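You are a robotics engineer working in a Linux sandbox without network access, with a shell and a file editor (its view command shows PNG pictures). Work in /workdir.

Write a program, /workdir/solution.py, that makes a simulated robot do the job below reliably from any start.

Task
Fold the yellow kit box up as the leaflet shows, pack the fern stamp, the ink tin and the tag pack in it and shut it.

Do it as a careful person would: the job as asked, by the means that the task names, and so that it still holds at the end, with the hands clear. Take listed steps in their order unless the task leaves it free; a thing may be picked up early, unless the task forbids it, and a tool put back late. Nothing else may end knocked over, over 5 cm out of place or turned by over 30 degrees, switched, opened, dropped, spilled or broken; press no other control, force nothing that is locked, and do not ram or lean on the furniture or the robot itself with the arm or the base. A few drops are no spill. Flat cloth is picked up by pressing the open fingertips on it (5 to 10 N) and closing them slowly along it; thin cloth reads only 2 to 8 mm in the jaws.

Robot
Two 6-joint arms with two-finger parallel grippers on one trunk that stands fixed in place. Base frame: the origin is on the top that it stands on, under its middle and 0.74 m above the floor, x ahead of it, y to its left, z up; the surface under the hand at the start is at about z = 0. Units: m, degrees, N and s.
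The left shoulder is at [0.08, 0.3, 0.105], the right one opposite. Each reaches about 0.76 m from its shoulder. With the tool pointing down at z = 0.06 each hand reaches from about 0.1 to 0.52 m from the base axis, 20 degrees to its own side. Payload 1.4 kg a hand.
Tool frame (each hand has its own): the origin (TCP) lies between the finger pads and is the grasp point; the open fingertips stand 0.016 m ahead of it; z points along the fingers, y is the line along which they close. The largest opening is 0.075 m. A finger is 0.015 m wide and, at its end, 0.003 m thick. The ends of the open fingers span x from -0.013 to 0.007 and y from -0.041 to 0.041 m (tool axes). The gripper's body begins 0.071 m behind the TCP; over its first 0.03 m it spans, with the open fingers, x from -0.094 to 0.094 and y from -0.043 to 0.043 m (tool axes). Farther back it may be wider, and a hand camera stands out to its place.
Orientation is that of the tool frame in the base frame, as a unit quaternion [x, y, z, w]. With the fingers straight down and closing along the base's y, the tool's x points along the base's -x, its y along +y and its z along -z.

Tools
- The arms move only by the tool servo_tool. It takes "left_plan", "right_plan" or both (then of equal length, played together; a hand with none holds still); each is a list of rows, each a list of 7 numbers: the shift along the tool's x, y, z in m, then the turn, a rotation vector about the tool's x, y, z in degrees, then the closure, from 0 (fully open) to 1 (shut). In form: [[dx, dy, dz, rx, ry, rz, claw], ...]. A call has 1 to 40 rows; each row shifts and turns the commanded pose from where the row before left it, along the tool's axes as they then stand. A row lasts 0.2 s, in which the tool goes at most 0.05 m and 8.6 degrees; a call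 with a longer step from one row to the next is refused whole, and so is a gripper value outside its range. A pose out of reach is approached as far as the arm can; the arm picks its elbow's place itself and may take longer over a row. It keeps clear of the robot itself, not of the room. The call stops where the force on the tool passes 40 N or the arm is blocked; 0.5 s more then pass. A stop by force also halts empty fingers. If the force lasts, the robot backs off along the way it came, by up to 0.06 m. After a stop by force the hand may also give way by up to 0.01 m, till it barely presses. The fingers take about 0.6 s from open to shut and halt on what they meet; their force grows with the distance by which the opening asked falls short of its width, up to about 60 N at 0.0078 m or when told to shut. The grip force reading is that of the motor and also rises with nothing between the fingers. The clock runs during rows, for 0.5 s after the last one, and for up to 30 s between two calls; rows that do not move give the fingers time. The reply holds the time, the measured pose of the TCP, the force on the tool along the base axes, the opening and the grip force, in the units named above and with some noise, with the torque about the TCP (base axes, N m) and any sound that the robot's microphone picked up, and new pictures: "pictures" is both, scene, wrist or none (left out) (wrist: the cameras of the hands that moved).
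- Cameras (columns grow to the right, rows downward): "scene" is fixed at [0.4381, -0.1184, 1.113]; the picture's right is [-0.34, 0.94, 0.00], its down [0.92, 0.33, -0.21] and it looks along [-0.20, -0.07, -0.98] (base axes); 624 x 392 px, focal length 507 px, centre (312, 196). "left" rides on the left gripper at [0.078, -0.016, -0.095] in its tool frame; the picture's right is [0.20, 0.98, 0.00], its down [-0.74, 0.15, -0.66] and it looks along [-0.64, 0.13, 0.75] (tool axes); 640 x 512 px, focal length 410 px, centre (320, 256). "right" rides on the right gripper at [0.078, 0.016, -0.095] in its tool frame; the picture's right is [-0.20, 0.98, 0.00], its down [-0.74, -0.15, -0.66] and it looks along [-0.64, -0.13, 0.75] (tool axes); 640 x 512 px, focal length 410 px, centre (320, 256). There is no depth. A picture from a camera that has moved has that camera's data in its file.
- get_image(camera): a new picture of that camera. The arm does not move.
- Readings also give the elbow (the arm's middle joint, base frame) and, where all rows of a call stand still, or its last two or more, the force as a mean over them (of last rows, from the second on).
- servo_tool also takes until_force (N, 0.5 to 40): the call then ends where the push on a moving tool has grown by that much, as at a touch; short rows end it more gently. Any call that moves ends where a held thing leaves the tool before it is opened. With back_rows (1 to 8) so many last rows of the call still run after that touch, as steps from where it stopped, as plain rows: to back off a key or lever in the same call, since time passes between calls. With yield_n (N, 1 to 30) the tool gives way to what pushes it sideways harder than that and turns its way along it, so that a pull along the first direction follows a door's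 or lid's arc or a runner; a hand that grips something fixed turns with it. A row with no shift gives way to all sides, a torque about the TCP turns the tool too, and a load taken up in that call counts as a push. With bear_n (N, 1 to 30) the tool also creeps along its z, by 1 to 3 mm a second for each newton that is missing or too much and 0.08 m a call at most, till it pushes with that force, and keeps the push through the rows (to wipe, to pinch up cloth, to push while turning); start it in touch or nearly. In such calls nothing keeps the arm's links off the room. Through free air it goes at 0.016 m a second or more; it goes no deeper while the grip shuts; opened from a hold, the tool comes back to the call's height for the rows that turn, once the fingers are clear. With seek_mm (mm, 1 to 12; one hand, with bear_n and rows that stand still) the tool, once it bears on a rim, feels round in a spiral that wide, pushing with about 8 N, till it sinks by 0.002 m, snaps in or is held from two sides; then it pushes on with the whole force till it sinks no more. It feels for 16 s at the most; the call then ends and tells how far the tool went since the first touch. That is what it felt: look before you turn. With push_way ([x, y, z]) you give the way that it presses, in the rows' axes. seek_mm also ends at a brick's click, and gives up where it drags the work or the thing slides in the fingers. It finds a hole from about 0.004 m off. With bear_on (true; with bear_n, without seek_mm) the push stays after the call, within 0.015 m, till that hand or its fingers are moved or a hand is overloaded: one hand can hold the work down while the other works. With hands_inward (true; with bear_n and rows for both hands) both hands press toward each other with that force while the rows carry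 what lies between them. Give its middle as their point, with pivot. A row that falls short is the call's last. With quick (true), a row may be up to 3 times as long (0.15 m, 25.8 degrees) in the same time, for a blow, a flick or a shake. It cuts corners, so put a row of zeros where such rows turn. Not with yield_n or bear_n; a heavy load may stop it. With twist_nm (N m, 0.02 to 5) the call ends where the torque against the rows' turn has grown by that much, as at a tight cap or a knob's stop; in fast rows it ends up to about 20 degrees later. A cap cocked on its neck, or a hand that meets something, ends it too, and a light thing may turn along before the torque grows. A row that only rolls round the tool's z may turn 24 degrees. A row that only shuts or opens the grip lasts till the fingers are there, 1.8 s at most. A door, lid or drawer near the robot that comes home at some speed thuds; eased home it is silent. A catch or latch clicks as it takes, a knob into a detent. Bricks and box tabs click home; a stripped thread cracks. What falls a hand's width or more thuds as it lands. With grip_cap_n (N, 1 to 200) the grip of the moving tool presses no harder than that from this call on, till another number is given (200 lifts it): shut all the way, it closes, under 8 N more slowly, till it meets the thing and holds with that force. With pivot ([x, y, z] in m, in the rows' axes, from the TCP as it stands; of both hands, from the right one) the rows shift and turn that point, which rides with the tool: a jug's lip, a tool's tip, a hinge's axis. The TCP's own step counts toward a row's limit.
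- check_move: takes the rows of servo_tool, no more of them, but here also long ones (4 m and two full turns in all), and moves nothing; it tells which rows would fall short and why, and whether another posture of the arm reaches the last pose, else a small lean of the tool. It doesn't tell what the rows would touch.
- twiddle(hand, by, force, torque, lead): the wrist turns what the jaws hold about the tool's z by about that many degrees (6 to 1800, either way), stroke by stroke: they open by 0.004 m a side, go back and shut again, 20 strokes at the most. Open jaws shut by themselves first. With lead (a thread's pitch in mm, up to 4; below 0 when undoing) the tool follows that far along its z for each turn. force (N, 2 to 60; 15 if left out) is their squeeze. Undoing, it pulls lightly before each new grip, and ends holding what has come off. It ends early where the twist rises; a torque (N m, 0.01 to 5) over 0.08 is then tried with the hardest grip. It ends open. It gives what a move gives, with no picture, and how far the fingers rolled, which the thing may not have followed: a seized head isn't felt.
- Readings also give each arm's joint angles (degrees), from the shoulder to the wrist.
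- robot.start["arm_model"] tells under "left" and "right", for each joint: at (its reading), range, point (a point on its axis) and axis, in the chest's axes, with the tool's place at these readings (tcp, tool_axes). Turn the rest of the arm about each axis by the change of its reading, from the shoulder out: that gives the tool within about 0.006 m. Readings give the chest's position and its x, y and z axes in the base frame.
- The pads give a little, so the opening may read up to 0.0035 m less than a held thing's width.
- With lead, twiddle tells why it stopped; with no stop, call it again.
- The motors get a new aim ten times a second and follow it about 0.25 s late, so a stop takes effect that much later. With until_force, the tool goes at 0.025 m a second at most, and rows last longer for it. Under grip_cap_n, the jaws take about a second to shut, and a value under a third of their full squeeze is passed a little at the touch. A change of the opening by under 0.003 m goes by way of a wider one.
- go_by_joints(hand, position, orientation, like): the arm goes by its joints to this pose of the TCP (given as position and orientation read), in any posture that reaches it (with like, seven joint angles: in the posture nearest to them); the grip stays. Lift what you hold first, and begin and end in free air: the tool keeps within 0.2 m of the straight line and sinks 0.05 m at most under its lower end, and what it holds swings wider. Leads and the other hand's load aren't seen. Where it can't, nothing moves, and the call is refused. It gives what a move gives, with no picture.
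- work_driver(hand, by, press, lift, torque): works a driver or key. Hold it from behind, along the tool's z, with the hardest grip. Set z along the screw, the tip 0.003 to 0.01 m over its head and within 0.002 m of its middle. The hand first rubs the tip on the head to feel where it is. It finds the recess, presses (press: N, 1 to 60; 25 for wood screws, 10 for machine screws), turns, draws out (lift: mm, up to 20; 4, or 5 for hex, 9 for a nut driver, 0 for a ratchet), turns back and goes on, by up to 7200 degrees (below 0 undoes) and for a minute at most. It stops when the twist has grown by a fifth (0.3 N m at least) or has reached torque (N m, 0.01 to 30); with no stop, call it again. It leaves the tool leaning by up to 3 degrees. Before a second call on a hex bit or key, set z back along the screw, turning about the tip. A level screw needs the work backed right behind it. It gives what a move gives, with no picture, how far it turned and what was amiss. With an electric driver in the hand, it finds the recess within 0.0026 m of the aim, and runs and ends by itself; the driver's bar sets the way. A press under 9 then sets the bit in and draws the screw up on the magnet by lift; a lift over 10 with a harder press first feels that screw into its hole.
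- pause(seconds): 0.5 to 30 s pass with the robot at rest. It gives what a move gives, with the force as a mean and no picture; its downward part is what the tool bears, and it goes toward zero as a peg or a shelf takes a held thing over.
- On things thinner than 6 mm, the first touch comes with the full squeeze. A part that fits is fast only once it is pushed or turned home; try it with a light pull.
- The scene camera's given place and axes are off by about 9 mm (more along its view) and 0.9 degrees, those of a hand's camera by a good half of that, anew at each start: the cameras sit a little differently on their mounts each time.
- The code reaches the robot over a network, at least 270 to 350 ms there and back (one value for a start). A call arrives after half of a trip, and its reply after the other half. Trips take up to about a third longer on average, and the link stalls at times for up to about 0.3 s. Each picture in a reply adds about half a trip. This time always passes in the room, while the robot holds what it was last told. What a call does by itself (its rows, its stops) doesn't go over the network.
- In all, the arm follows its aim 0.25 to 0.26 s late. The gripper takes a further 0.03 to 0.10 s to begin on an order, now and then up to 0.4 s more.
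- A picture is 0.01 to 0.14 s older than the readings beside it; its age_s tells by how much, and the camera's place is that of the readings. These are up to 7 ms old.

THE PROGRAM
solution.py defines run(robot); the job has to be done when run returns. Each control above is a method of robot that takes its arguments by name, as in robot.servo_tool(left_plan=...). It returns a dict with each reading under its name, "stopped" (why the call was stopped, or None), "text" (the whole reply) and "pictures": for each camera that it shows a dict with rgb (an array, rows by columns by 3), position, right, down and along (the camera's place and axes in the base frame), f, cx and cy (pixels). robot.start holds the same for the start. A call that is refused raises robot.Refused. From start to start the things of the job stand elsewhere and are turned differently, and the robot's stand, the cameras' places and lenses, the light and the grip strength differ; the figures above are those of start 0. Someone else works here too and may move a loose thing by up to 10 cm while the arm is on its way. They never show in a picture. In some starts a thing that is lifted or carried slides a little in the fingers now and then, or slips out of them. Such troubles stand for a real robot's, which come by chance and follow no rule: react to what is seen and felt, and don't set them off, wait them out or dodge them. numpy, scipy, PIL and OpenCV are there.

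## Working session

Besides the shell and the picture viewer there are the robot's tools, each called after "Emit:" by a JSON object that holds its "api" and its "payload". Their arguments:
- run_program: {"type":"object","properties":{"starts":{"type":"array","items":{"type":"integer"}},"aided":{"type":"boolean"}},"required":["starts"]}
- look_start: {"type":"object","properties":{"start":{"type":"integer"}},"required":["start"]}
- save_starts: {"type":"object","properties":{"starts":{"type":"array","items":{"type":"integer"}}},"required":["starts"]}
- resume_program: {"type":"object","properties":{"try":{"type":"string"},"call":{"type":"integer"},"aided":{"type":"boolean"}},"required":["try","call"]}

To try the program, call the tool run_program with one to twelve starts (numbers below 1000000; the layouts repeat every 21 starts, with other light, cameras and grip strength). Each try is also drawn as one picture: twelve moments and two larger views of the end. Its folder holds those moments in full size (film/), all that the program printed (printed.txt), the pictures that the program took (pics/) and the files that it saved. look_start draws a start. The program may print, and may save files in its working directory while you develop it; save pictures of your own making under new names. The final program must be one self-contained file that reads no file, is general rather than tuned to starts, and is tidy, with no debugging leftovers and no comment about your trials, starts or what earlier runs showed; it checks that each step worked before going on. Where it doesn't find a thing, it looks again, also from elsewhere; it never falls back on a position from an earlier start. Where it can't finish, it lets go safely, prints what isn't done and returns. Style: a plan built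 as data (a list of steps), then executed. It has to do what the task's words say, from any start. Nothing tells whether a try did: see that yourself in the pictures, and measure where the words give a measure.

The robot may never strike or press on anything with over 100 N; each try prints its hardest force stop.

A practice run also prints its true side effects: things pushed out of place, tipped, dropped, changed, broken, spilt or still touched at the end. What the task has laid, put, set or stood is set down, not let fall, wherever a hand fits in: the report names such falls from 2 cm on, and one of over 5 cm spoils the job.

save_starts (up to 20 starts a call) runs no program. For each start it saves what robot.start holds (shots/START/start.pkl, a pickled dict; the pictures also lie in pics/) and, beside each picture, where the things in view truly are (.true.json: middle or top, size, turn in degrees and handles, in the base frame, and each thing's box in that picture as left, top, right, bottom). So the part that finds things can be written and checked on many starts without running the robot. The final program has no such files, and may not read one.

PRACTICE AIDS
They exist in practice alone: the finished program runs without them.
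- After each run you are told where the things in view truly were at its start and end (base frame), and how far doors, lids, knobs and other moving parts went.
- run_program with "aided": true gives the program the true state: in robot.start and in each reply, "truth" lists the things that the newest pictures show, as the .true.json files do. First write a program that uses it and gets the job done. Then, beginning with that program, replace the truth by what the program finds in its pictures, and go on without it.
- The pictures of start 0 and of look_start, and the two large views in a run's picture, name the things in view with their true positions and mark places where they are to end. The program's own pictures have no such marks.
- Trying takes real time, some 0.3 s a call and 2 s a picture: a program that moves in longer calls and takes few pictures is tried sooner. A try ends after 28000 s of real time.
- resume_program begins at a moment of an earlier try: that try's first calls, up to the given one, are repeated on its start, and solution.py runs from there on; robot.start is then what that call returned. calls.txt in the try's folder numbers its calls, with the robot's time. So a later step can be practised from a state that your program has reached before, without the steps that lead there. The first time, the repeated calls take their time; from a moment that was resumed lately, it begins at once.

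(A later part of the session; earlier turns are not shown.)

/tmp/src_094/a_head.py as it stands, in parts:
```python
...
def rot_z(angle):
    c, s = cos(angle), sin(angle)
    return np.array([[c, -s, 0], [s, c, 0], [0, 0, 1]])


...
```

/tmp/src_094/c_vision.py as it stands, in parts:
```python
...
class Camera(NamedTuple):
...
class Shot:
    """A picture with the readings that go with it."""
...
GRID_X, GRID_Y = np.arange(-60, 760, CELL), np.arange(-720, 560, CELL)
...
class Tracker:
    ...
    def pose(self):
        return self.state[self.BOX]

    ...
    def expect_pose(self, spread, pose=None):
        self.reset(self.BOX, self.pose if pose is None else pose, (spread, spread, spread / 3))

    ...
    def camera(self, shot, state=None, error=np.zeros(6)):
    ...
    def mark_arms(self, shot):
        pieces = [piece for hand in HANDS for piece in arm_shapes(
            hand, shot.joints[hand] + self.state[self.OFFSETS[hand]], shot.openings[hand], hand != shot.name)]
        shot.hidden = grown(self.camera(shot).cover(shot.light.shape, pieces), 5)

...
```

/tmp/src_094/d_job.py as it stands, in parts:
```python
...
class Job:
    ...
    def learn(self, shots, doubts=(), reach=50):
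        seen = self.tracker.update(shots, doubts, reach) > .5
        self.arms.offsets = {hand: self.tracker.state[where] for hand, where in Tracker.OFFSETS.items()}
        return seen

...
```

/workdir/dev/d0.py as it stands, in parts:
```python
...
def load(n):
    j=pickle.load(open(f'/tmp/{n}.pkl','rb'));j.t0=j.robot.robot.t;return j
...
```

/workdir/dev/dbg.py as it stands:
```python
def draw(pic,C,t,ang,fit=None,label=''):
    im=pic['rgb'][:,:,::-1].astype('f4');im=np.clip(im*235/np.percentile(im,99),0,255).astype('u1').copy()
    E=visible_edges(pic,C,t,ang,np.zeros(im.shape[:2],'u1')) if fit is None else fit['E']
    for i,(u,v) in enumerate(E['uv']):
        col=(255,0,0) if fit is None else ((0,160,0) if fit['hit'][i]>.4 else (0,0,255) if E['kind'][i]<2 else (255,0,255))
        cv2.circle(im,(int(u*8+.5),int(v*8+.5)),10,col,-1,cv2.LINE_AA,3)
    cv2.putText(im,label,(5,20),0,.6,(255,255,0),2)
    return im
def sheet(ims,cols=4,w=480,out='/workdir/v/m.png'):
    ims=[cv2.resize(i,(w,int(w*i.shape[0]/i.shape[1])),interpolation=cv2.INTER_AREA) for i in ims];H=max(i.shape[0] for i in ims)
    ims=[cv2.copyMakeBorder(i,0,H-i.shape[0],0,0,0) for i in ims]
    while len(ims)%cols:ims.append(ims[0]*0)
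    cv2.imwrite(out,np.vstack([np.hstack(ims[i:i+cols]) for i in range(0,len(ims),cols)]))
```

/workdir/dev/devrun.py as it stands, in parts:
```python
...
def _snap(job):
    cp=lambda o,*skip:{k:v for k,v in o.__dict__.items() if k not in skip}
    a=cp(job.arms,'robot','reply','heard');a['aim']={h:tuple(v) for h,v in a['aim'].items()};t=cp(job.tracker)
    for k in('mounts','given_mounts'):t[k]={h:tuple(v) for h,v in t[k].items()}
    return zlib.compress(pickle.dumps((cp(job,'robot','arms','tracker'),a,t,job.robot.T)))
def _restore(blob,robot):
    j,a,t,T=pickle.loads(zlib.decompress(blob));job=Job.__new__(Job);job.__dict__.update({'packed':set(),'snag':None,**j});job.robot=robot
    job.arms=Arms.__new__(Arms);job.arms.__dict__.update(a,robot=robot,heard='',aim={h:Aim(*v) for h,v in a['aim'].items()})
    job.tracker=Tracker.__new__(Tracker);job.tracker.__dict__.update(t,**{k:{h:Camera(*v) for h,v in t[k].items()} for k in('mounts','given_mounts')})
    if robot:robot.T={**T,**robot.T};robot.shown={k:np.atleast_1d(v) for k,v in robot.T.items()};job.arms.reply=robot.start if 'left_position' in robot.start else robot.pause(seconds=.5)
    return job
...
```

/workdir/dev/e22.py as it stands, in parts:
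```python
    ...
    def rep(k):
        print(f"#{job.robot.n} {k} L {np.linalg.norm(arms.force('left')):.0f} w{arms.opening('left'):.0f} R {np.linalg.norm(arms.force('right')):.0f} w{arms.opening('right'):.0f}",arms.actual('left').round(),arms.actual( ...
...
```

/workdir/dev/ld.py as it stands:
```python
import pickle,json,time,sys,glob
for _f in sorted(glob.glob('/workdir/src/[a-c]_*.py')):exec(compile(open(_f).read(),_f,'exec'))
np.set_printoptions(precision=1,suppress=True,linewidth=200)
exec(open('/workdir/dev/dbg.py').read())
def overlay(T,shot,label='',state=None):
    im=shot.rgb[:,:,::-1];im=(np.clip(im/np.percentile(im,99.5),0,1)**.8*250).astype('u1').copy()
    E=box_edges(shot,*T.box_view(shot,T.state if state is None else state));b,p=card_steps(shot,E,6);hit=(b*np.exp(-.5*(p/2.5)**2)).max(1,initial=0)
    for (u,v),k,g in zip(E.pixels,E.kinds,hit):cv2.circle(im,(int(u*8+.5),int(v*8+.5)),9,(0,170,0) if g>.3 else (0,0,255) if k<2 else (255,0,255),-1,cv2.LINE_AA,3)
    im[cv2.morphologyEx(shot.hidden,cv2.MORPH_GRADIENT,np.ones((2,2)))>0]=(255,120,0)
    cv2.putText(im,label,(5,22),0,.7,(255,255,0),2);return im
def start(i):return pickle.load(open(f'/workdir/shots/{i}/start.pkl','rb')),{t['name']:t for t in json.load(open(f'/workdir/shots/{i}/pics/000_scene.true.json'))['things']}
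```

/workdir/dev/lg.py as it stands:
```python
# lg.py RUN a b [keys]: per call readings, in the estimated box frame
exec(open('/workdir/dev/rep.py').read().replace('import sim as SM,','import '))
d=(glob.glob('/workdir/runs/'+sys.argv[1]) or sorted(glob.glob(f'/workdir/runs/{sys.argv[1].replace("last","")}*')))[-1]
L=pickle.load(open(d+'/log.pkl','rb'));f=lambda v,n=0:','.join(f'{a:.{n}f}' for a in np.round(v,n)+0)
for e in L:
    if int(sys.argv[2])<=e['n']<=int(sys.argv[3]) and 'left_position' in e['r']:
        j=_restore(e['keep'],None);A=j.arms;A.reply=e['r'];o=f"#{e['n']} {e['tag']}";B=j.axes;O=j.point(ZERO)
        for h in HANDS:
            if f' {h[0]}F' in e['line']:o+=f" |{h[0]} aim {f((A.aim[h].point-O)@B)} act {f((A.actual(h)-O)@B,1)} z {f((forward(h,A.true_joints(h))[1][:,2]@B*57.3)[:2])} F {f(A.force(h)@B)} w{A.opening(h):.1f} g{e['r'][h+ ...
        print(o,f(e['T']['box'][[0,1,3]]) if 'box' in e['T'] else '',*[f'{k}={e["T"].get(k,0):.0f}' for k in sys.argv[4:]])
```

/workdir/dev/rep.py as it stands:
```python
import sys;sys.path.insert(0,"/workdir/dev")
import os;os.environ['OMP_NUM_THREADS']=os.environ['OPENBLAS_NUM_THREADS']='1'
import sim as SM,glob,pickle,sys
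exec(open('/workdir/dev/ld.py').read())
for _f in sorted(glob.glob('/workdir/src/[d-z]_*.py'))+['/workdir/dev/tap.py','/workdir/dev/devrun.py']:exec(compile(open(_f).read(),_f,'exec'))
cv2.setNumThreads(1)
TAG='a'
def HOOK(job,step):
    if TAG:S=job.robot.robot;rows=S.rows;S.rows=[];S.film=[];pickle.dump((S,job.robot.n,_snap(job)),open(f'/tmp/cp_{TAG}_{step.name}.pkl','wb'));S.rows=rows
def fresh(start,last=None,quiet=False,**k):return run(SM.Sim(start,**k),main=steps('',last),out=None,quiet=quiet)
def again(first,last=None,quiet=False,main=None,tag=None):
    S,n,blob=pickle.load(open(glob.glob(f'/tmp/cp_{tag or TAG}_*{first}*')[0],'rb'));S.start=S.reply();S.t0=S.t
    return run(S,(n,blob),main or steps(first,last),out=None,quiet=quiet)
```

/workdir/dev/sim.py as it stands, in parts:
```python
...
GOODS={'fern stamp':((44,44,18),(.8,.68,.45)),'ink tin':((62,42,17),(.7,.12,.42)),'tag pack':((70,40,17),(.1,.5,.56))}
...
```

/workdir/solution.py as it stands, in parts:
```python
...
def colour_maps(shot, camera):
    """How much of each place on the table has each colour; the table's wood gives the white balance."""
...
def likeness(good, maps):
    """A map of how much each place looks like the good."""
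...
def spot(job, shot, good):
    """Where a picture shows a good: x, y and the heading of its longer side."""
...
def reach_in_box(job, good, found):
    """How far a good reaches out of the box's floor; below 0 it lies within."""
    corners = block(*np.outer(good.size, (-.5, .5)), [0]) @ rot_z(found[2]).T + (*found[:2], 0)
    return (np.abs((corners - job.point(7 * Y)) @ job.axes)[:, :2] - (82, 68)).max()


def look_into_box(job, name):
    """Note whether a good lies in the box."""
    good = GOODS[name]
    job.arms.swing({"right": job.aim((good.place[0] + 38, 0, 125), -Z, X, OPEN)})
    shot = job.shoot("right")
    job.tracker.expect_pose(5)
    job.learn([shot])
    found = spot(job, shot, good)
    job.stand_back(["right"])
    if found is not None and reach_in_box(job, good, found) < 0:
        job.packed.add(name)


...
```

```bash
cd /workdir && ./t 094_start32 "pack the fern" | cut -c1-200 | head -50; cat src/z_plan.py
```

```text
== @520 pack the fern stamp [29m]
#535 pick_up rF0,0,2 w43
#536 pick_up rF-1,0,-1 w43
#537 swing_wide rF0,-1,0 w43
   @538 see1 0.81 13.4,-4.9,-0.4 L~2
#539 pack rF0,0,-1 w43
#540 settle rF-1,-1,-1 w43
#542 settle rF0,-1,-1 w43
#543 set_down rF-1,0,5 w43
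#544 set_down rF0,0,0 w53
   @547 see1 0.61 12.1,-5.5,-0.7
   @551 see1 0.65 10.1,-4.3,-0.4
pack the fern stamp: it is not to be seen
   @576 see3 0.91 14.5,-4.7,-0.4
   @579 see1 0.64 11.1,-4.3,-0.4
pack the fern stamp: it is not to be seen
   @604 see3 0.91 15.1,-4.6,-0.4
   @607 see1 0.63 11.6,-4.8,-0.4
pack the fern stamp: it is not to be seen
   @632 see3 0.89 15.3,-4.9,-0.3
   @635 see1 0.64 11.9,-4.8,-0.3
pack the fern stamp: it is not to be seen
   @660 see3 0.91 15.7,-5.0,-0.4
NOT DONE pack the fern stamp
== @660 end t=1289.8

# ---------------------------------------------------------------- the plan

class Step(NamedTuple):
    name: str
    action: object          # action(job, attempt, *arguments)
    done: object            # done(job)
    arguments: tuple = ()
    shapes: object = ({},)  # the folds in which a mishap may leave the box
    tries: int = 4


def folded(angle, *names):
    return lambda job: all(job.folds[name] >= angle for name in names)


def lid_slopes(angle, *tucked):
    return lambda job: lid_folds(job).sum() >= angle and folded(77, *tucked)(job)


def folding(name, action, panel, angle, *arguments):
    return Step(name.format(panel), action, folded(angle, panel), arguments, sweep(panel, range(-32, 120, 4)))


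def placing(name, goal, room):
    return Step(name, place_box, lambda job: lies_at(job, goal, room), (goal, room))


def packing(name):
    return Step(f"pack the {name}", pack, lambda job: name in job.packed, (name,), tries=7)


PLAN = [
    Step("find the flat box", find_blank, lambda job: job.obstacles is not None, tries=3),
    folding("fold the {} up", fold_side, "right side", 84, "right", hold_from_afar),
    Step("free the flap from the cloth", free_flap, lambda job: job.snag is None, tries=5),
    placing("turn the box to face the robot", WORK, 235),
    folding("fold the {} up", fold_side, "left side", 84, "left", hold_from_side),
    folding("fold the {} in", fold_ear, "left front ear", 76, "left front ear"),
    folding("fold the {} in", fold_ear, "left back ear", 76, "left back ear"),
    placing("make room for the right hand", WORK, 0),
    folding("fold the {} in", fold_ear, "right front ear", 76, "right front ear"),
    folding("fold the {} in", fold_ear, "right back ear", 76, "right back ear"),
    Step("crease the top of the front wall", crease_wall_top, folded(45, "inner wall"), shapes=FRONT_SHAPES),
    Step("fold the front wall up", raise_front_wall, folded(42, "front wall"), shapes=FRONT_SHAPES),
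    Step("roll the front wall over", roll_over, folded(82, "front wall"), shapes=FRONT_SHAPES),
    placing("draw the lid onto the table", LID_WORK, 225),
    folding("crease the {}", fold_flap, "flap", 82),
    folding("crease the {}", fold_wing, "left wing", 48, "left"),
    folding("crease the {}", fold_wing, "right wing", 48, "right"),
    placing("make room before the box", *PACKING),
    Step("fold the back wall up", raise_back_wall, folded(35, "back wall"), shapes=LID_SHAPES),
    packing("fern stamp"),
    packing("ink tin"),
    packing("tag pack"),
    Step("tuck the wings in", tuck_wings, lid_slopes(112, *WINGS), shapes=LID_SHAPES),
    Step("shut the lid", shut_lid, lid_slopes(176, "flap"), shapes=LID_SHAPES),
]


def carry_out(job, step):
    """Try a step till it is seen to be done; tells whether it is."""
    mishaps = Failure, job.robot.Refused
    for attempt in range(step.tries):
        if step.done(job):
            return True
        try:
            step.action(job, attempt, *step.arguments)
        except mishaps as mishap:
            print(f"{step.name}: {mishap}")
            try:
                job.recover([step.shapes])
            except mishaps as worse:
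                print(f"{step.name}: {worse}")
                return False
    return step.done(job)


def run(robot):
    job = Job(robot)
    for number, step in enumerate(PLAN):
        if not carry_out(job, step):
            print("Not done:", "; ".join(step.name for step in PLAN[number:]))
            return
```

```bash
cd /workdir && cat /tmp/g1.py; cat dev/show.py | head -40; ls runs/094_start28/pics | sed -n '1,400p' | tr '\n' ' ' | cut -c1-2500 | tail -c 900
```

```text
exec(open('/workdir/dev/rep.py').read().replace('import sim as SM,','import '))
L=pickle.load(open('/workdir/runs/092_start23/log.pkl','rb'));ims=[];last=None
for e in L:
    if 'left_position' in e['r']:last=e['r']
    if 542<e['n']<590 and e['tag'] in('find_good','pick_up') and e['r'].get('pictures'):
        j=_restore(e['keep'],None);n=list(e['r']['pictures'])[0];s=Shot(n,e['r']['pictures'][n],last);g=GOODS['fern stamp']
        j.tracker.mark_arms(s);cam=j.tracker.camera(s);sc=likeness(g,colour_maps(s,cam));r,c=np.unravel_index(sc.argmax(),sc.shape)
        print(e['n'],e['tag'],n,round(float(sc.max()),2),GRID_X[r],GRID_Y[c],e['T']['stamp'].round())
        ims.append(cv2.resize(e['r']['pictures'][n]['rgb'][...,::-1],(320,256)))
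ims+= [ims[0]*0]*(-len(ims)%5)
cv2.imwrite('/workdir/v/m.png',np.vstack([np.hstack(ims[i:i+5]) for i in range(0,len(ims),5)]))
# show.py RUN cam n1,n2.. [x0,y0,x1,y1] [cols] [w]
import sys,pickle,glob,cv2,numpy as np
exec(open('/workdir/dev/dbg.py').read())
d=(glob.glob('/workdir/runs/'+sys.argv[1]) or sorted(glob.glob(f'/workdir/runs/{sys.argv[1].replace("last","")}*')))[-1]
L=pickle.load(open(d+'/log.pkl','rb'));a=sys.argv
ns=None if a[3]=='all' else [int(v) for v in a[3].split(',')];ims=[]
for e in L:
    for c in a[2].split(','):
        p=(e['r'].get('pictures') or {}).get(c)
        if p and (ns is None or e['n'] in ns):
            im=p['rgb'][:,:,::-1].astype('f4');im=(np.clip(im/np.percentile(im,99.5),0,1)**.7*250).astype('u1')
            if len(a)>4 and a[4]!='-':x0,y0,x1,y1=map(int,a[4].split(','));im=cv2.resize(im[y0:y1,x0:x1],None,fx=640/(x1-x0),fy=640/(x1-x0),interpolation=cv2.INTER_CUBIC)
            im=im.copy();cv2.putText(im,f"{e['n']} {e['tag']} {c}",(5,25),0,.8,(255,255,0),2);ims.append(im)
sheet(ims,int(a[5]) if len(a)>5 else 3,int(a[6]) if len(a)>6 else 420)
right.png 262_left.json 262_left.png 266_right.json 266_right.png 276_scene.json 276_scene.png 277_left.json 277_left.png 278_right.json 278_right.png 280_left.json 280_left.png 284_right.json 284_right.png 298_right.json 298_right.png 309_scene.json 309_scene.png 310_left.json 310_left.png 311_right.json 311_right.png 314_right.json 314_right.png 322_scene.json 322_scene.png 323_left.json 323_left.png 324_right.json 324_right.png 326_left.json 326_left.png 333_right.json 333_right.png 346_right.json 346_right.png 350_right.json 350_right.png 366_scene.json 366_scene.png 367_left.json 367_left.png 368_right.json 368_right.png 371_right.json 371_right.png 376_left.json 376_left.png 388_left.json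 388_left.png 400_left.json 400_left.png 411_left.json 411_left.png 420_left.json 420_left.png 433_scene.json 433_scene.png 434_left.json 434_left.png 435_right.json 435_right.png 438_right.json 4
```

```bash
cd /workdir && cat src/d_job.py | sed -n 1,260p
```

```text
# ---------------------------------------------------------------- the job

def lean(toward, angle):
    """The way the fingers point when the hand's top leans so far toward a level direction."""
    return -cos(angle) * Z - sin(angle) * unit(toward)


def parked(hand):
    """An aim at which a hand is out of the other one's way."""
    return Aim(vec(330, 290 * SIDE[hand], 170), frame(lean(-X, 15), -X))


def sweep(name, angles):
    return [{name: angle} for angle in angles]


class Job:
    """The robot, and what it knows about the box."""

    WATCH = {"left": ((-60, 200, 150), -40), "right": ((-100, -140, 150), 25)}   # place and heading

    def __init__(self, robot):
        self.robot = robot
        self.arms = Arms(robot)
        self.tracker = Tracker(robot.start)
        self.obstacles = None
        self.snag = None            # the places of cloth that is joined to the blank
        self.heap = None            # where that cloth belongs
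        self.packed = set()
        self.room_to_left = 0       # the table is free up to this y

    @property
    def folds(self):
        return self.tracker.folds

    @property
    def axes(self):
        return rot_z(self.tracker.pose[2])

    def point(self, local):
        return vec(*self.tracker.pose[:2], 0) + self.axes @ local

    def aim(self, point, pointing, camera_side, opening=0, finger=ZERO, force=ZERO, squeeze=False):
        """An aim told in the box frame; finger picks the fingertip that lies that way."""
        axes = frame(pointing, camera_side)
        return Aim(self.point(point), self.axes @ axes, opening, np.sign(axes[:, 1] @ finger),
                   self.axes @ force, squeeze)

    def shoot(self, name):
        return Shot(name, self.robot.get_image(camera=name)["pictures"][name], self.arms.reply)

    def learn(self, shots, doubts=(), reach=50):
        seen = self.tracker.update(shots, doubts, reach) > .5
        self.arms.offsets = {hand: self.tracker.state[where] for hand, where in Tracker.OFFSETS.items()}
        return seen

    def glance(self, hand, moved=()):
        """Take the box's place, and the folds that have moved, anew from a hand that is about to work on it."""
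        before = self.tracker.pose.copy()
        self.tracker.expect_pose(5)
        self.tracker.expect_folds({name: self.folds[name] + 4 for name in moved}, 8)
        if not self.learn([self.shoot(hand)], [sweep(name, range(0, 50, 4)) for name in moved]) \
                or np.linalg.norm(self.tracker.pose - before) > 20:
            raise Failure("the box is not where it was")

    def watch(self, hand, centre=None):
        """The aim from which a hand overlooks the work."""
        if centre is None:
            centre = vec(max(self.tracker.pose[0], 270), self.tracker.pose[1], 0)
        place, heading = self.WATCH[hand]
        back = -rot_z(heading)[:, 0]
        return Aim(np.clip(centre, (240, -160, 0), (350, -20, 0)) + place, frame(lean(back, 12), back))

    def stand_back(self, hands=HANDS):
        self.arms.swing({hand: self.watch(hand) for hand in hands})

    def stand_aside(self, farther=0):
        """Take both arms out of the scene camera's view of the work."""
        aims = {}
        for hand, place in (("left", vec(330, 330 + 20 * farther, 200)), ("right", vec(170 - 40 * farther, -620, 200))):
            back = (arm_base(hand) - place) * (1, 1, 0)
            aims[hand] = Aim(place, frame(lean(back, 25), back), OPEN)
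        self.arms.swing(aims)

    def inspect(self, expected=None, doubts=()):
        """Step back and measure the box with all three cameras."""
        self.stand_back()
        self.arms.wait(.5)
        self.measure([self.shoot(name) for name in ("scene", *HANDS)], expected, doubts)

    def measure(self, shots, expected, doubts):
        """Fit the box to pictures, as expected or else as it was; search for it if need be."""
        before = self.tracker.pose
        shapes = [expected, {name: self.folds[name] for name in expected}] if expected else [{}]
        for scope in ((), (130, 21), (250, 60), (1000, 180)):
            for folds in shapes:
                self.tracker.expect_folds(folds)
                self.tracker.expect_pose(12)
                if scope:
                    self.tracker.search(shots[0], before, *scope)
                if self.learn(shots, doubts):
                    return
        self.tracker.expect_pose(12, before)
        raise Failure("the box cannot be made out")

    def recover(self, doubts):
        """After a mishap, let go and see how the box is now, if need be with the arms out of the view."""
        self.let_go()
        if self.obstacles is None:
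            return
        try:
            self.inspect(doubts=doubts)
        except Failure:
            self.stand_aside()
            self.measure([self.shoot("scene")], None, doubts)
            self.inspect(doubts=doubts)

    def let_go(self):
        """Take the pressure off, open the hands and lift them clear."""
        arms = self.arms
        for hand in sorted(HANDS, key=lambda hand: np.linalg.norm(arms.aim[hand].force)):
            arms.rest(hand)
            with suppress(Failure):
                arms.swing({hand: arms.aim[hand]})
                if arms.opening(hand) > arms.jaws[hand] + 1:
                    arms.move({hand: [arms.aim[hand].but(opening=min(OPEN, arms.opening(hand) + 14))] * 3})
        for hand in 2 * sorted(HANDS, key=lambda hand: -arms.aim[hand].point[2]):
            aim = arms.aim[hand]
            out = aim.but(-aim.axes[:, 2] * np.clip(110 - aim.point[2], 0, 85))
            rise = max(0, 150 - out.point[2])
            with suppress(Failure):     # the other hand may be in the way until it is lifted
                arms.move({hand: [out, out.but(rise * (Z + .5 * SIDE[hand] * Y))]})
            arms.rest(hand)


# ---------------------------------------------------------------- finding and placing the blank

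WORK = vec(320, -62, -90)           # the box is folded with its lid away from the robot
LID_WORK = vec(200, -62, -90)       # here the lid too lies on the table
PACKING = vec(305, -50, -90), 160   # and here a hand fits between the box and the robot
TABLE_X = 425                       # the table reaches at least this far
BLANK_MIDDLE = 55 * Y
MOST_PULL = 23                      # on cloth that has caught on the blank
STRAIGHT = 3                        # a route begins with so many poses in a straight line


def obstacle_map(shot, camera, blank):
    """What stands on the table besides the blank."""
    x, y = np.meshgrid(GRID_X, GRID_Y, indexing="ij")
    free_view = from_above(shot.hidden | blank, camera, outside=1) == 0
    colour = np.log(from_above(shot.rgb, camera) + 5)
    colour -= np.median(colour[free_view & (np.abs(x - 240) < 170) & (np.abs(y + 80) < 220)], 0)
    things = ((np.ptp(colour, axis=2) > .3) | (colour.mean(2) < -.36)) & (x < TABLE_X)
    things |= (from_above(shot.yellow, camera) > .5) & (x < TABLE_X + 40)
    things = cv2.morphologyEx((things & free_view).astype("u1"), cv2.MORPH_OPEN, np.ones((4, 4)))
    return cv2.morphologyEx(things, cv2.MORPH_CLOSE, np.ones((15, 15))) > 0


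def yellow_patch(shot, camera, points):
    """The yellow pixels that hang together with most of these points."""
    labels = cv2.connectedComponents(grown(shot.yellow > .5, 1))[1]
    column, row = np.clip(camera.project(points), 0, np.array(labels.shape[::-1]) - 1).astype(int).T
    return labels == 1 + np.bincount(labels[row, column], minlength=2)[1:].argmax()


def places_of(chart):
    rows, columns = np.nonzero(chart)
    return np.c_[GRID_X[rows], GRID_Y[columns], 0 * rows]


def survey(job, shot):
    """Note what stands round the blank, and what cloth is joined to its flap."""
    camera = job.tracker.camera(shot)
    outlines = [outline @ job.axes.T + job.point(ZERO) for outline in panel_corners(job.folds)]
    blank = grown(camera.cover(shot.light.shape, outlines), 2)
    job.obstacles = obstacle_map(shot, camera, blank)
    blocked = job.obstacles[(GRID_X > 150) & (GRID_X < TABLE_X)].sum(0) > 3
    job.room_to_left = GRID_Y[blocked & (GRID_Y > 30)].min(initial=400)
    joined = yellow_patch(shot, camera, np.array([outline.mean(0) for outline in outlines])) > grown(blank, 2)
    cloth = places_of(from_above(joined, camera, 15) > .5)
    job.snag = cloth if len(cloth) > 80 else None
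    if job.heap is None and job.snag is not None:
        job.heap = np.median(cloth, 0)


def find_blank(job, attempt):
    """Find the blank from above, then learn the errors of the arms and cameras on it."""
    arms, tracker = job.arms, job.tracker
    arms.move({hand: arms.aim[hand].but(50 * Z) for hand in HANDS})
    job.stand_aside(attempt)
    scene = job.shoot("scene")
    if tracker.search(scene) < .7 or not job.learn([scene], reach=24):
        raise Failure("the flat box is not to be seen")
    for hand in HANDS:
        shots = []
        nearest = next(y for y in range(60 * SIDE[hand] - 40, 900, 10)
                       if np.linalg.norm((job.point(y * Y) - arm_base(hand))[:2]) > 255)
        for target, height, swivel in ((0, 130, 0), (70, 90, -30), (30, 70, 35)):
            centre = job.point((nearest + target) * Y)
            back = unit((arm_base(hand) - centre) * (1, 1, 0))
            camera_side = rot_z(swivel * SIDE[hand]) @ back
            view = Aim(centre + 20 * camera_side + height * Z, frame(lean(back, 16), camera_side), OPEN)
            if not shots:
                arms.swing({hand: view.but(50 * Z)})
            arms.move({hand: [view] * 3})
            shots.append(job.shoot(hand))
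        tracker.fit_mount(hand, shots)
        if not job.learn(shots, reach=110):
            raise Failure(f"the {hand} hand's camera does not make out the box")
        arms.move({hand: view.but(80 * Z)})
        arms.swing({hand: job.watch(hand).but(70 * Y * (hand == "left"))})
    survey(job, scene)


def route(job, goal):
    """Poses that draw the blank straight out from what may lie on its lid, then take it to a goal by a free way."""
    def hazard(part, margin):
        distance = cv2.distanceTransform((~(job.obstacles & part)).astype("u1"), cv2.DIST_L2, 5) * CELL
        return np.maximum(1 - distance / margin, 0) ** 2

    start = job.tracker.pose
    angle = wrap(goal[2] - start[2])
    yaws = start[2] + angle * np.r_[np.zeros(STRAIGHT + 1), np.linspace(0, 1, int(abs(angle) / 7) + 2), 1, 1]
    left, right = hazard(GRID_Y > 60, 60), hazard(GRID_Y <= 60, 24)
    xs, ys = GRID_X[::2], GRID_Y[::2]
    cost = (xs[:, None] - start[0]) ** 2. + (ys - start[1]) ** 2.
    sideways = (xs[:, None] - start[0]) * cos(start[2]) + (ys - start[1]) * sin(start[2])
    costs = []
    for number, yaw in enumerate(yaws):
        for axis in (0, 1):
            cost = np.min([np.roll(cost, k, axis) + .25 * k * k for k in range(-8, 9)], 0)
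        flat = number <= STRAIGHT
        outline = stencil([corners @ rot_z(yaw).T for corners in panel_corners(job.folds)], 330)
        beyond = xs + (rot_z(yaw) @ BLANK_MIDDLE)[0] - (TABLE_X - 45)
        cost = cost + overlap((12 if flat else 4) * left + 8 * right, outline)[::2, ::2] \
            + 40 * np.maximum(beyond, 0)[:, None] + flat * sideways ** 2
        costs.append(cost)
    poses = [vec(*goal[:2], yaws[-1])]
    for yaw, cost in zip(yaws[::-1], costs[::-1]):
        away = ((xs[:, None] - poses[0][0]) ** 2 + (ys - poses[0][1]) ** 2) / (2 * CELL) ** 2
        row, column = np.unravel_index((cost + .25 * away).argmin(), cost.shape)
        poses.insert(0, vec(xs[row], ys[column], yaw))
    poses = np.array([start] + poses[1:])
    poses[1:-1] = (poses[:-2] + 2 * poses[1:-1] + poses[2:]) / 4
    return poses


def take_wall(job, grip, back=0):
    """Take the box by its right side wall; gives the way by which the hand is to leave."""
    arms, hand = job.arms, "right"
    middle = SIDE_X + 30 * cos(job.folds["right side"])

    def astride(height, opening, x=middle):
        return job.aim((x, 0, height), lean(-Y, back), -Y, opening)

    arms.swing({hand: astride(110, 44)})
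    job.glance(hand)
    arms.move({hand: astride(62, 44)}, grip_cap_n=grip)
    arms.settle([hand], 3)
```

```bash
cd /workdir && python3 dev/show.py 094_start28 right,scene 489,505,520,525,550,553 - 3 500 >/dev/null; ls v/ | head; python3 dev/lg.py 094_start28 503 512 | cut -c1-220
```

```text
002_left.png
003_left.png
006_right.png
009_left.png
011_left.png
014_left.png
all0.png
all12.png
all18.png
all6.png
#503 pick_up |r aim 347,46,43 act 346.7,44.7,41.6 z -8,0 F 1,0,-2 w43.4 g27 315,-47,-89
#504 swing_wide |r aim 150,15,45 act 148.5,10.3,43.0 z -9,-1 F 0,0,0 w43.0 g30 315,-47,-89
#506 pack |r aim -37,2,52 act -33.3,-2.5,61.5 z -9,-1 F 1,1,9 w43.0 g30 317,95,-97
#507 settle |r aim -37,2,52 act -33.0,-2.4,60.7 z -8,0 F 2,-1,8 w43.0 g30 317,96,-97
#508 settle |r aim -37,2,52 act -31.6,-2.8,55.9 z -7,0 F 2,-2,10 w43.2 g30 317,96,-97
#509 settle |r aim -37,2,52 act -31.0,-2.6,52.9 z -6,-1 F 5,-3,10 w43.2 g30 317,96,-97
#510 set_down |r aim -37,2,5 act -40.5,0.0,15.2 z -9,0 F 1,-1,15 w43.5 g31 320,110,-89
#511 set_down |r aim -37,2,61 act -38.2,0.1,5.4 z -8,-1 F 0,0,0 w56.6 g0 322,118,-89
#512 let_go |l aim -330,30,185 act -330.4,30.0,185.0 z 0,17 F -1,0,0 w0.0 g39 322,118,-89
```

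```bash
cd /workdir && cat dev/lg.py | head -30; grep -n "def sheet" -A8 dev/dbg.py
```

```text
# lg.py RUN a b [keys]: per call readings, in the estimated box frame
exec(open('/workdir/dev/rep.py').read().replace('import sim as SM,','import '))
d=(glob.glob('/workdir/runs/'+sys.argv[1]) or sorted(glob.glob(f'/workdir/runs/{sys.argv[1].replace("last","")}*')))[-1]
L=pickle.load(open(d+'/log.pkl','rb'));f=lambda v,n=0:','.join(f'{a:.{n}f}' for a in np.round(v,n)+0)
for e in L:
    if int(sys.argv[2])<=e['n']<=int(sys.argv[3]) and 'left_position' in e['r']:
        j=_restore(e['keep'],None);A=j.arms;A.reply=e['r'];o=f"#{e['n']} {e['tag']}";B=j.axes;O=j.point(ZERO)
        for h in HANDS:
            if f' {h[0]}F' in e['line']:o+=f" |{h[0]} aim {f((A.aim[h].point-O)@B)} act {f((A.actual(h)-O)@B,1)} z {f((forward(h,A.true_joints(h))[1][:,2]@B*57.3)[:2])} F {f(A.force(h)@B)} w{A.opening(h):.1f} g{e['r'][h+'_grip_force']:.0f}"
        print(o,f(e['T']['box'][[0,1,3]]) if 'box' in e['T'] else '',*[f'{k}={e["T"].get(k,0):.0f}' for k in sys.argv[4:]])
9:def sheet(ims,cols=4,w=480,out='/workdir/v/m.png'):
10-    ims=[cv2.resize(i,(w,int(w*i.shape[0]/i.shape[1])),interpolation=cv2.INTER_AREA) for i in ims];H=max(i.shape[0] for i in ims)
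11-    ims=[cv2.copyMakeBorder(i,0,H-i.shape[0],0,0,0) for i in ims]
12-    while len(ims)%cols:ims.append(ims[0]*0)
13-    cv2.imwrite(out,np.vstack([np.hstack(ims[i:i+cols]) for i in range(0,len(ims),cols)]))
```

View /workdir/v/m.png

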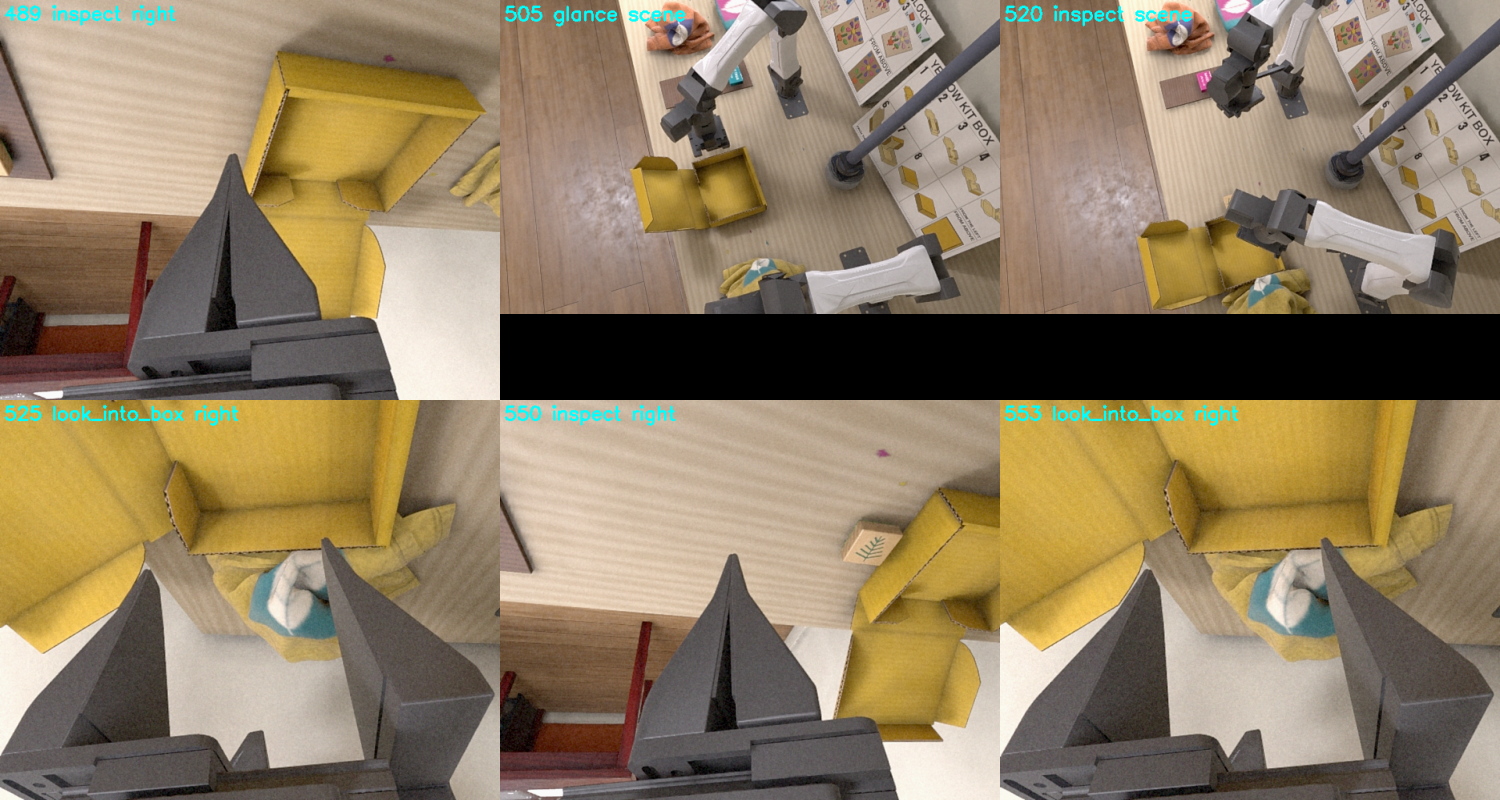

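```bash
cd /workdir && cat > /tmp/g3.py <<'E'
exec(open('/workdir/dev/rep.py').read().replace('import sim as SM,','import '))
import glob
ims=[]
for d in sys.argv[1:]:
  L=pickle.load(open(f'/workdir/runs/{d}/log.pkl','rb'));last=None;k=0
  for e in L:
    if 'left_position' in e['r']:last=e['r']
    if e['tag'] in('look_into_box',) and e['r'].get('pictures'):
        j=_restore(e['keep'],None);n=list(e['r']['pictures'])[0];s=Shot(n,e['r']['pictures'][n],last)
        name=next(x for x in GOODS if x not in j.packed);g=GOODS[name]
        j.tracker.expect_pose(5);j.learn([s])
        j.tracker.mark_arms(s);cam=j.tracker.camera(s);sc=likeness(g,colour_maps(s,cam));r,c=np.unravel_index(sc.argmax(),sc.shape)
        f=spot(j,s,g)
        print(d,e['n'],name,round(float(sc.max()),2),GRID_X[r],GRID_Y[c],None if f is None else (f.round(),round(reach_in_box(j,g,f),1)))
        ims.append(cv2.resize(e['r']['pictures'][n]['rgb'][...,::-1],(400,320)));k+=1
        if k>=3:break
ims+= [ims[0]*0]*(-len(ims)%3)
cv2.imwrite('/workdir/v/m.png',np.vstack([np.hstack(ims[i:i+3]) for i in range(0,len(ims),3)]))
E
python3 /tmp/g3.py 094_start32 094_start31 094_start34 2>&1 | grep -v see1
```

```text
094_start32 547 fern stamp 0.51 315 -9 None
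094_start32 551 fern stamp 0.46 312 -9 None
094_start32 579 fern stamp 0.44 312 -9 None
094_start31 534 fern stamp 0.94 309 -15 (array([309., -13.,   0.]), np.float64(-23.9))
094_start31 560 ink tin 0.84 333 -93 (array([333., -81.,  88.]), np.float64(-16.2))
094_start31 589 tag pack 0.64 282 -93 (array([282., -83.,  88.]), np.float64(-11.7))
094_start34 479 fern stamp 0.79 312 -18 (array([314., -14.,   0.]), np.float64(-25.5))
094_start34 508 ink tin 0.78 342 -93 (array([340., -81.,  88.]), np.float64(-17.2))
094_start34 533 tag pack 0.67 285 -93 (array([285., -84.,  92.]), np.float64(-10.2))
```

View /workdir/v/m.png

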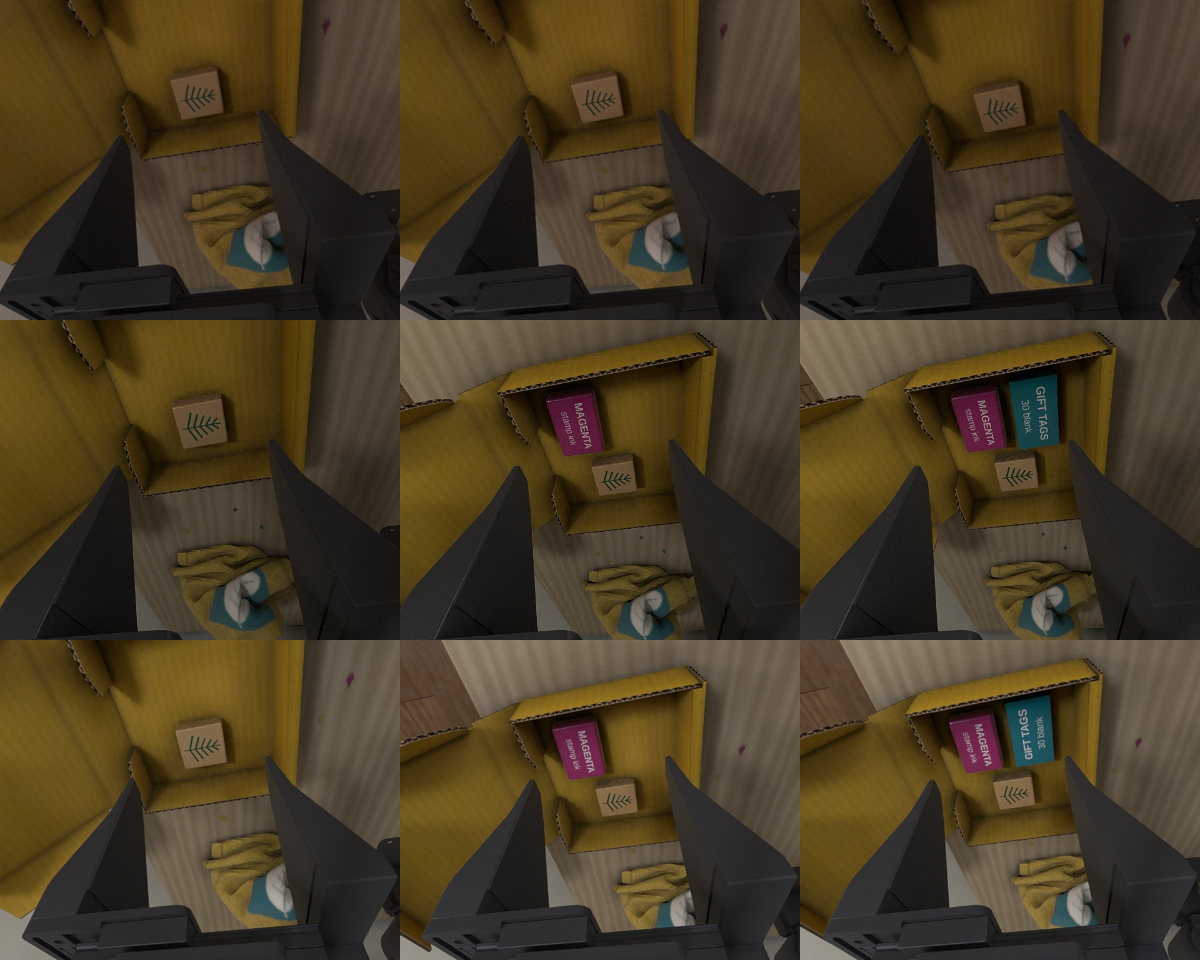

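```bash
cd /workdir && cat > /tmp/g4.py <<'E'
exec(open('/workdir/dev/rep.py').read().replace('import sim as SM,','import '))
import glob,io,contextlib
from multiprocessing import Pool
def one(d):
  out=[]
  try:L=pickle.load(open(d+'/log.pkl','rb'))
  except Exception:return out
  last=None;k=0
  for e in L:
    if 'left_position' in e['r']:last=e['r']
    if e['tag'] in('look_into_box','pick_up','find_good') and e['r'].get('pictures'):
      try:
        j=_restore(e['keep'],None);n=list(e['r']['pictures'])[0];s=Shot(n,e['r']['pictures'][n],last)
        if e['tag']=='look_into_box':
          k+=1
          if k>4:continue
          with contextlib.redirect_stdout(io.StringIO()):
            j.tracker.expect_pose(5);j.learn([s])
        j.tracker.mark_arms(s);cam=j.tracker.camera(s)
        out.append(dict(d=d.split('/')[-1],n=e['n'],tag=e['tag'],cam=n,pic=e['r']['pictures'][n],last={a:b for a,b in last.items() if a!='pictures'},keep=e['keep'],hidden=s.hidden,camera=(cam.__dict__ if hasattr(cam,'__dict__') else tuple(cam)),pose=j.tracker.pose.copy(),packed=set(j.packed),T=e['T']))
      except Exception as x:print(d,e['n'],repr(x));break
  return out
ds=sorted(d for d in glob.glob('/workdir/runs/0[89]*') if os.path.exists(d+'/out.txt') and 'pack the fern' in open(d+'/out.txt').read())
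print(len(ds))
with Pool(6) as p:R=sum(p.map(one,ds),[])
pickle.dump(R,open('/tmp/goods.pkl','wb'));print(len(R),sum(r['tag']=='look_into_box' for r in R))
E
sed -i '2s/$/,os/' /tmp/g4.py; nproc; time python3 /tmp/g4.py 2>&1 | tail; grep -n "^class Camera" -A22 src/c_vision.py; grep -n "^class Shot" -A22 src/c_vision.py
```

```text
2
24
400 80
4:class Camera(NamedTuple):
5-    axes: np.ndarray        # rows: right, down, along
6-    place: np.ndarray
7-    focal: float
8-    centre: np.ndarray
9-
10-    def project(self, points):
11-        local = (points - self.place) @ self.axes.T
12-        return local[..., :2] / np.maximum(local[..., 2:], 1) * self.focal + self.centre
13-
14-    def carried(self, axes, shift):
15-        """This camera after a turn about the origin and a shift."""
16-        return self._replace(axes=self.axes @ axes.T, place=axes @ self.place + shift)
17-
18-    def within(self, axes, origin):
19-        """This camera as told in another frame."""
20-        return self.carried(axes.T, -axes.T @ origin)
21-
22-    def nudged(self, error, pivot=None):
23-        pivot = self.place if pivot is None else pivot
24-        axes = turn(error[3:])
25-        return self.carried(axes, pivot - axes @ pivot + error[:3])
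26-
37:class Shot:
38-    """A picture with the readings that go with it."""
39-
40-    def __init__(self, name, picture, reply):
41-        self.name = name
42-        self.camera = Camera(orthonormal(np.array([picture[key] for key in ("right", "down", "along")])),
43-                             np.array(picture["position"]) * 1000, picture["f"],
44-                             vec(picture["cx"], picture["cy"]) - .5)
45-        self.joints = {hand: read_joints(reply, hand) for hand in HANDS}
46-        self.openings = {hand: reply[hand + "_width"] * 1000 for hand in HANDS}
47-        self.rgb = cv2.GaussianBlur(np.asarray(picture["rgb"], "f4"), (0, 0), .7)
48-        red, green, blue = cv2.split(self.rgb)
49-        self.yellow = np.clip(((np.minimum(red, green * 1.2) - blue) / (red + 6) - .42) / .2, 0, 1)
50-        self.light = (red + green) / 2 + 4
51-        self.hidden = np.zeros(self.light.shape, "u1")
52-
53-
54-def sample(image, pixels):
55-    pixels = pixels.astype("f4")
56-    return cv2.remap(image, pixels[..., 0], pixels[..., 1], cv2.INTER_LINEAR, borderMode=cv2.BORDER_REPLICATE)
57-
58-
59-def grown(mask, pixels):
real	0m9.861s
user	0m14.499s
sys	0m3.429s
```

```bash
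cd /workdir && cat > /tmp/g5.py <<'E'
exec(open('/workdir/dev/rep.py').read().replace('import sim as SM,','import '))
R=pickle.load(open('/tmp/goods.pkl','rb'))
print(R[0]['T'].keys())
for r in R:
    if r['tag']!='look_into_box':continue
    s=Shot(r['cam'],r['pic'],r['last']);s.hidden=r['hidden'];cam=Camera(*r['camera'])
    maps=colour_maps(s,cam);p=r['pose']
    x,y=np.meshgrid(GRID_X,GRID_Y,indexing='ij');loc=np.stack([x-p[0],y-p[1],0*x],-1)@rot_z(p[2])
    floor=(abs(loc[...,0])<70)&(abs(loc[...,1]-4)<60)
    o=f"{r['d']} {r['n']} {len(r['packed'])}"
    for n,g in GOODS.items():o+=f" {(likeness(g,maps)*floor).max():.2f}"
    print(o)
E
python3 /tmp/g5.py | column -c 200
```

```text
bash: column: command not found
Exception ignored on flushing sys.stdout:
BrokenPipeError: [Errno 32] Broken pipe
```

```bash
cd /workdir && python3 /tmp/g5.py | sed 's/_start/_/' | paste - - - - | cut -c1-200
```

```text
dict_keys(['stamp', 'board', 'tin', 'pack', 'box', 'IW', 'LLW', 'L', 'LF', 'RFE', 'WT', 't-shirt', 'FW', 'BW', 'LBE', 'LFE', 'LS', 'RBE', 'RS', 'RLW'])	085_11 513 0 0.95 -0.00 0.00	085_11 542 1 0.91 0
085_13 522 0 0.84 -0.00 -0.00	085_13 546 1 0.77 0.74 -0.00	085_13 573 2 0.74 0.55 0.66	085_15 559 0 0.86 -0.00 -0.00
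085_15 587 1 0.66 0.77 -0.00	085_15 620 2 0.66 0.76 -0.00	085_15 676 2 0.66 0.77 -0.00	085_16 545 0 0.96 -0.00 0.03
085_16 570 1 0.92 0.88 -0.00	085_16 602 2 0.87 0.66 0.64	085_17 545 0 0.90 -0.00 -0.00	085_17 574 1 0.61 0.78 -0.00
085_17 605 2 0.72 0.64 0.61	085_18 478 0 0.96 -0.00 -0.00	085_18 502 1 0.67 0.80 -0.00	085_18 529 2 0.66 0.59 0.70
085_20 526 0 0.02 -0.00 -0.00	085_20 551 0 0.89 -0.00 -0.00	085_20 580 1 0.82 0.77 -0.00	085_20 610 2 0.83 0.57 0.66
085_7 517 0 0.96 -0.00 -0.00	085_7 546 1 0.51 0.70 -0.00	085_7 574 2 0.53 0.69 -0.00	085_7 601 2 0.47 0.70 -0.00
092_21 481 0 0.94 -0.00 -0.00	092_21 506 1 0.88 0.78 -0.00	092_21 535 2 0.86 0.61 0.71	092_22 615 0 0.72 -0.00 -0.00
092_22 643 1 0.67 0.76 -0.00	092_22 672 2 0.64 0.60 0.64	092_23 542 0 0.00 -0.00 -0.00	092_23 566 0 0.00 -0.00 -0.00
092_23 608 0 0.00 -0.00 -0.00	092_23 633 0 0.89 -0.00 -0.00	092_24 529 0 0.93 -0.00 -0.00	092_24 562 1 0.93 -0.00 -0.00
092_24 586 1 0.92 0.84 -0.00	092_24 614 2 0.89 0.59 0.66	092_25 548 0 0.95 -0.00 -0.00	092_25 570 1 0.77 0.85 -0.00
092_25 598 2 0.73 0.63 0.69	092_27 567 0 0.74 -0.00 -0.00	092_27 595 1 0.34 0.74 -0.00	092_27 623 2 0.32 0.53 0.66
092_28 508 0 0.96 -0.00 -0.00	092_28 538 1 0.52 0.72 -0.00	092_28 573 2 0.40 0.53 0.61	092_33 655 0 0.95 -0.00 0.00
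092_33 683 1 0.91 0.84 -0.00	092_33 712 2 0.91 0.64 0.71	092_35 535 0 0.97 -0.00 -0.00	092_35 575 1 0.75 0.81 -0.00
092_35 603 2 0.75 0.60 0.67	092_40 526 0 0.93 -0.00 -0.00	092_40 553 1 0.79 0.82 -0.00	092_40 582 2 0.76 0.61 0.64
094_28 525 0 0.00 -0.00 -0.00	094_28 553 0 -0.00 -0.00 -0.00	094_28 581 0 -0.00 -0.00 -0.00	094_28 609 0 0.00 -0.00 -0.00
094_31 534 0 0.94 -0.00 -0.00	094_31 560 1 0.90 0.84 -0.00	094_31 589 2 0.89 0.61 0.64	094_32 547 0 0.51 -0.00 -0.00
094_32 551 0 0.46 -0.00 -0.00	094_32 579 0 0.44 -0.00 -0.00	094_32 607 0 0.50 -0.00 -0.00	094_34 479 0 0.79 -0.00 -0.00
094_34 508 1 0.57 0.78 -0.00	094_34 533 2 0.57 0.58 0.67	094_35 515 0 0.96 -0.00 -0.00	094_35 546 1 0.73 -0.00 -0.00
094_35 575 1 0.78 0.84 -0.00	094_35 619 2 0.77 0.62 0.68	094_37 516 0 0.96 -0.00 -0.00	094_37 543 1 0.52 0.77 -0.00
094_37 572 2 0.43 0.59 0.63			
```

```bash
cd /workdir && cat > /tmp/g6.py <<'E'
exec(open('/workdir/dev/rep.py').read().replace('import sim as SM,','import '))
R=pickle.load(open('/tmp/goods.pkl','rb'))
K={'fern stamp':'stamp','ink tin':'tin','tag pack':'pack'}
import collections
D=collections.defaultdict(list)
for r in R:
    if r['tag']=='look_into_box':continue
    s=Shot(r['cam'],r['pic'],r['last']);s.hidden=r['hidden'];cam=Camera(*r['camera'])
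    maps=colour_maps(s,cam)
    n=next(x for x in GOODS if x not in r['packed']);g=GOODS[n]
    sc=likeness(g,maps);a,b=np.unravel_index(sc.argmax(),sc.shape);t=r['T'][K[n]]
    ok=np.hypot(GRID_X[a]-t[0],GRID_Y[b]-t[1])<35
    D[r['d'].replace('_start','_')].append(f"{K[n][0]}{r['cam'][0]}{sc.max()*100:.0f}{'' if ok else '?'}")
for k,v in D.items():print(k,*v[:22])
E
python3 /tmp/g6.py
```

```text
085_11 ss100 sr96 sr94 ts100 tr90 tr72 ps100 pr93 pr78
085_13 ss99 sr95 sr94 ts100 tr84 tr58 ps100 pr86 pr73
085_15 ss99 sr95 sr97 ts100 tr80 tr59 ps100 pr86 pr73 ps100 pr81 pr92 pr83 pr92 pr69 pr81 pr76 ps100 pr45 ps-0? pr0? pr71
085_16 ss99 sr94 sr93 ts100 tr83 tr56 ps100 pr93 pr72
085_17 ss99 sr95 sr95 ts100 tr85 tr69 ps87 pr95 pr76
085_18 ss100 sr97 sr94 ts100 tr85 tr75 ps100 pr89 pr76
085_20 ss100 sr98 sr92 ss99 sr73 sr92 ts100 tr82 tr62 ps100 pr87 pr74
085_7 ss99 sr96 sr95 ts100 tr87 tr59 ps90 pr84 ps96 pr86 ps81 pr85 ps86 pr85 ps97
092_21 ss100 sr95 sr93 ts100 tr89 tr72 ps100 pr93 pr77
092_22 ss99 sr89 sr88 ts100 tr87 tr72 ps100 pr88 pr74
092_23 ss100 sr93 sr89 ss36? sr27? sr26? sr46? sr45 ss33? sr30? sr24? sr39? sr68 sr99 sr96 ss36? sr99 sr95 sr95 ts100 tr86 tr61
092_24 ss100 sr93 sr95 ts100 tr89 tr72 ts91 tr90 tr83 ps100 pr93 pr77
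092_25 ss99 sr97 sr93 ts100 tr89 tr76 ps87 pr87 pr77
092_27 ss99 sr96 sr91 ts100 tr80 tr69 ps100 pr86 pr76
092_28 ss89 sr97 sr95 ts53 tr-0? tr64 tr89 tr67 ps0? pr0? pr0? pr66 pr88 pr72
092_33 ss98 sr96 sr94 ts99 tr87 tr70 ps100 pr94 pr78
092_35 ss100 sr96 sr95 ts100 tr89 tr66 tr84 tr88 tr73 ps100 pr88 pr75
092_40 ss99 sr95 sr94 ts100 tr79 tr66 ps100 pr92 pr73
094_28 ss88 sr97 sr96 ss24? sr23? sr21? sr19? sr15? sr20? sr17? ss22? sr23? sr21? sr19? sr16? sr20? sr18? ss23? sr25? sr21? sr19? sr16?
094_31 ss94 sr96 sr92 ts99 tr90 tr67 ps68 pr91 pr77
094_32 ss99 sr98 sr95 ss34? sr31? sr21? sr21? sr19? sr54? sr32? ss34? sr25? sr22? sr14? sr17? sr52? sr31? ss30? sr24? sr21? sr14? sr17?
094_34 ss100 sr97 sr93 ts100 tr86 tr73 ps100 pr89 pr74
094_35 ss100 sr96 sr95 ts100 tr86 tr74 ts98 tr88 tr91 tr75 ps100 pr91 pr32 pr80 pr88 pr65
094_37 ss99 sr94 sr93 ts100 tr83 tr62 ps100 pr88 pr72
```

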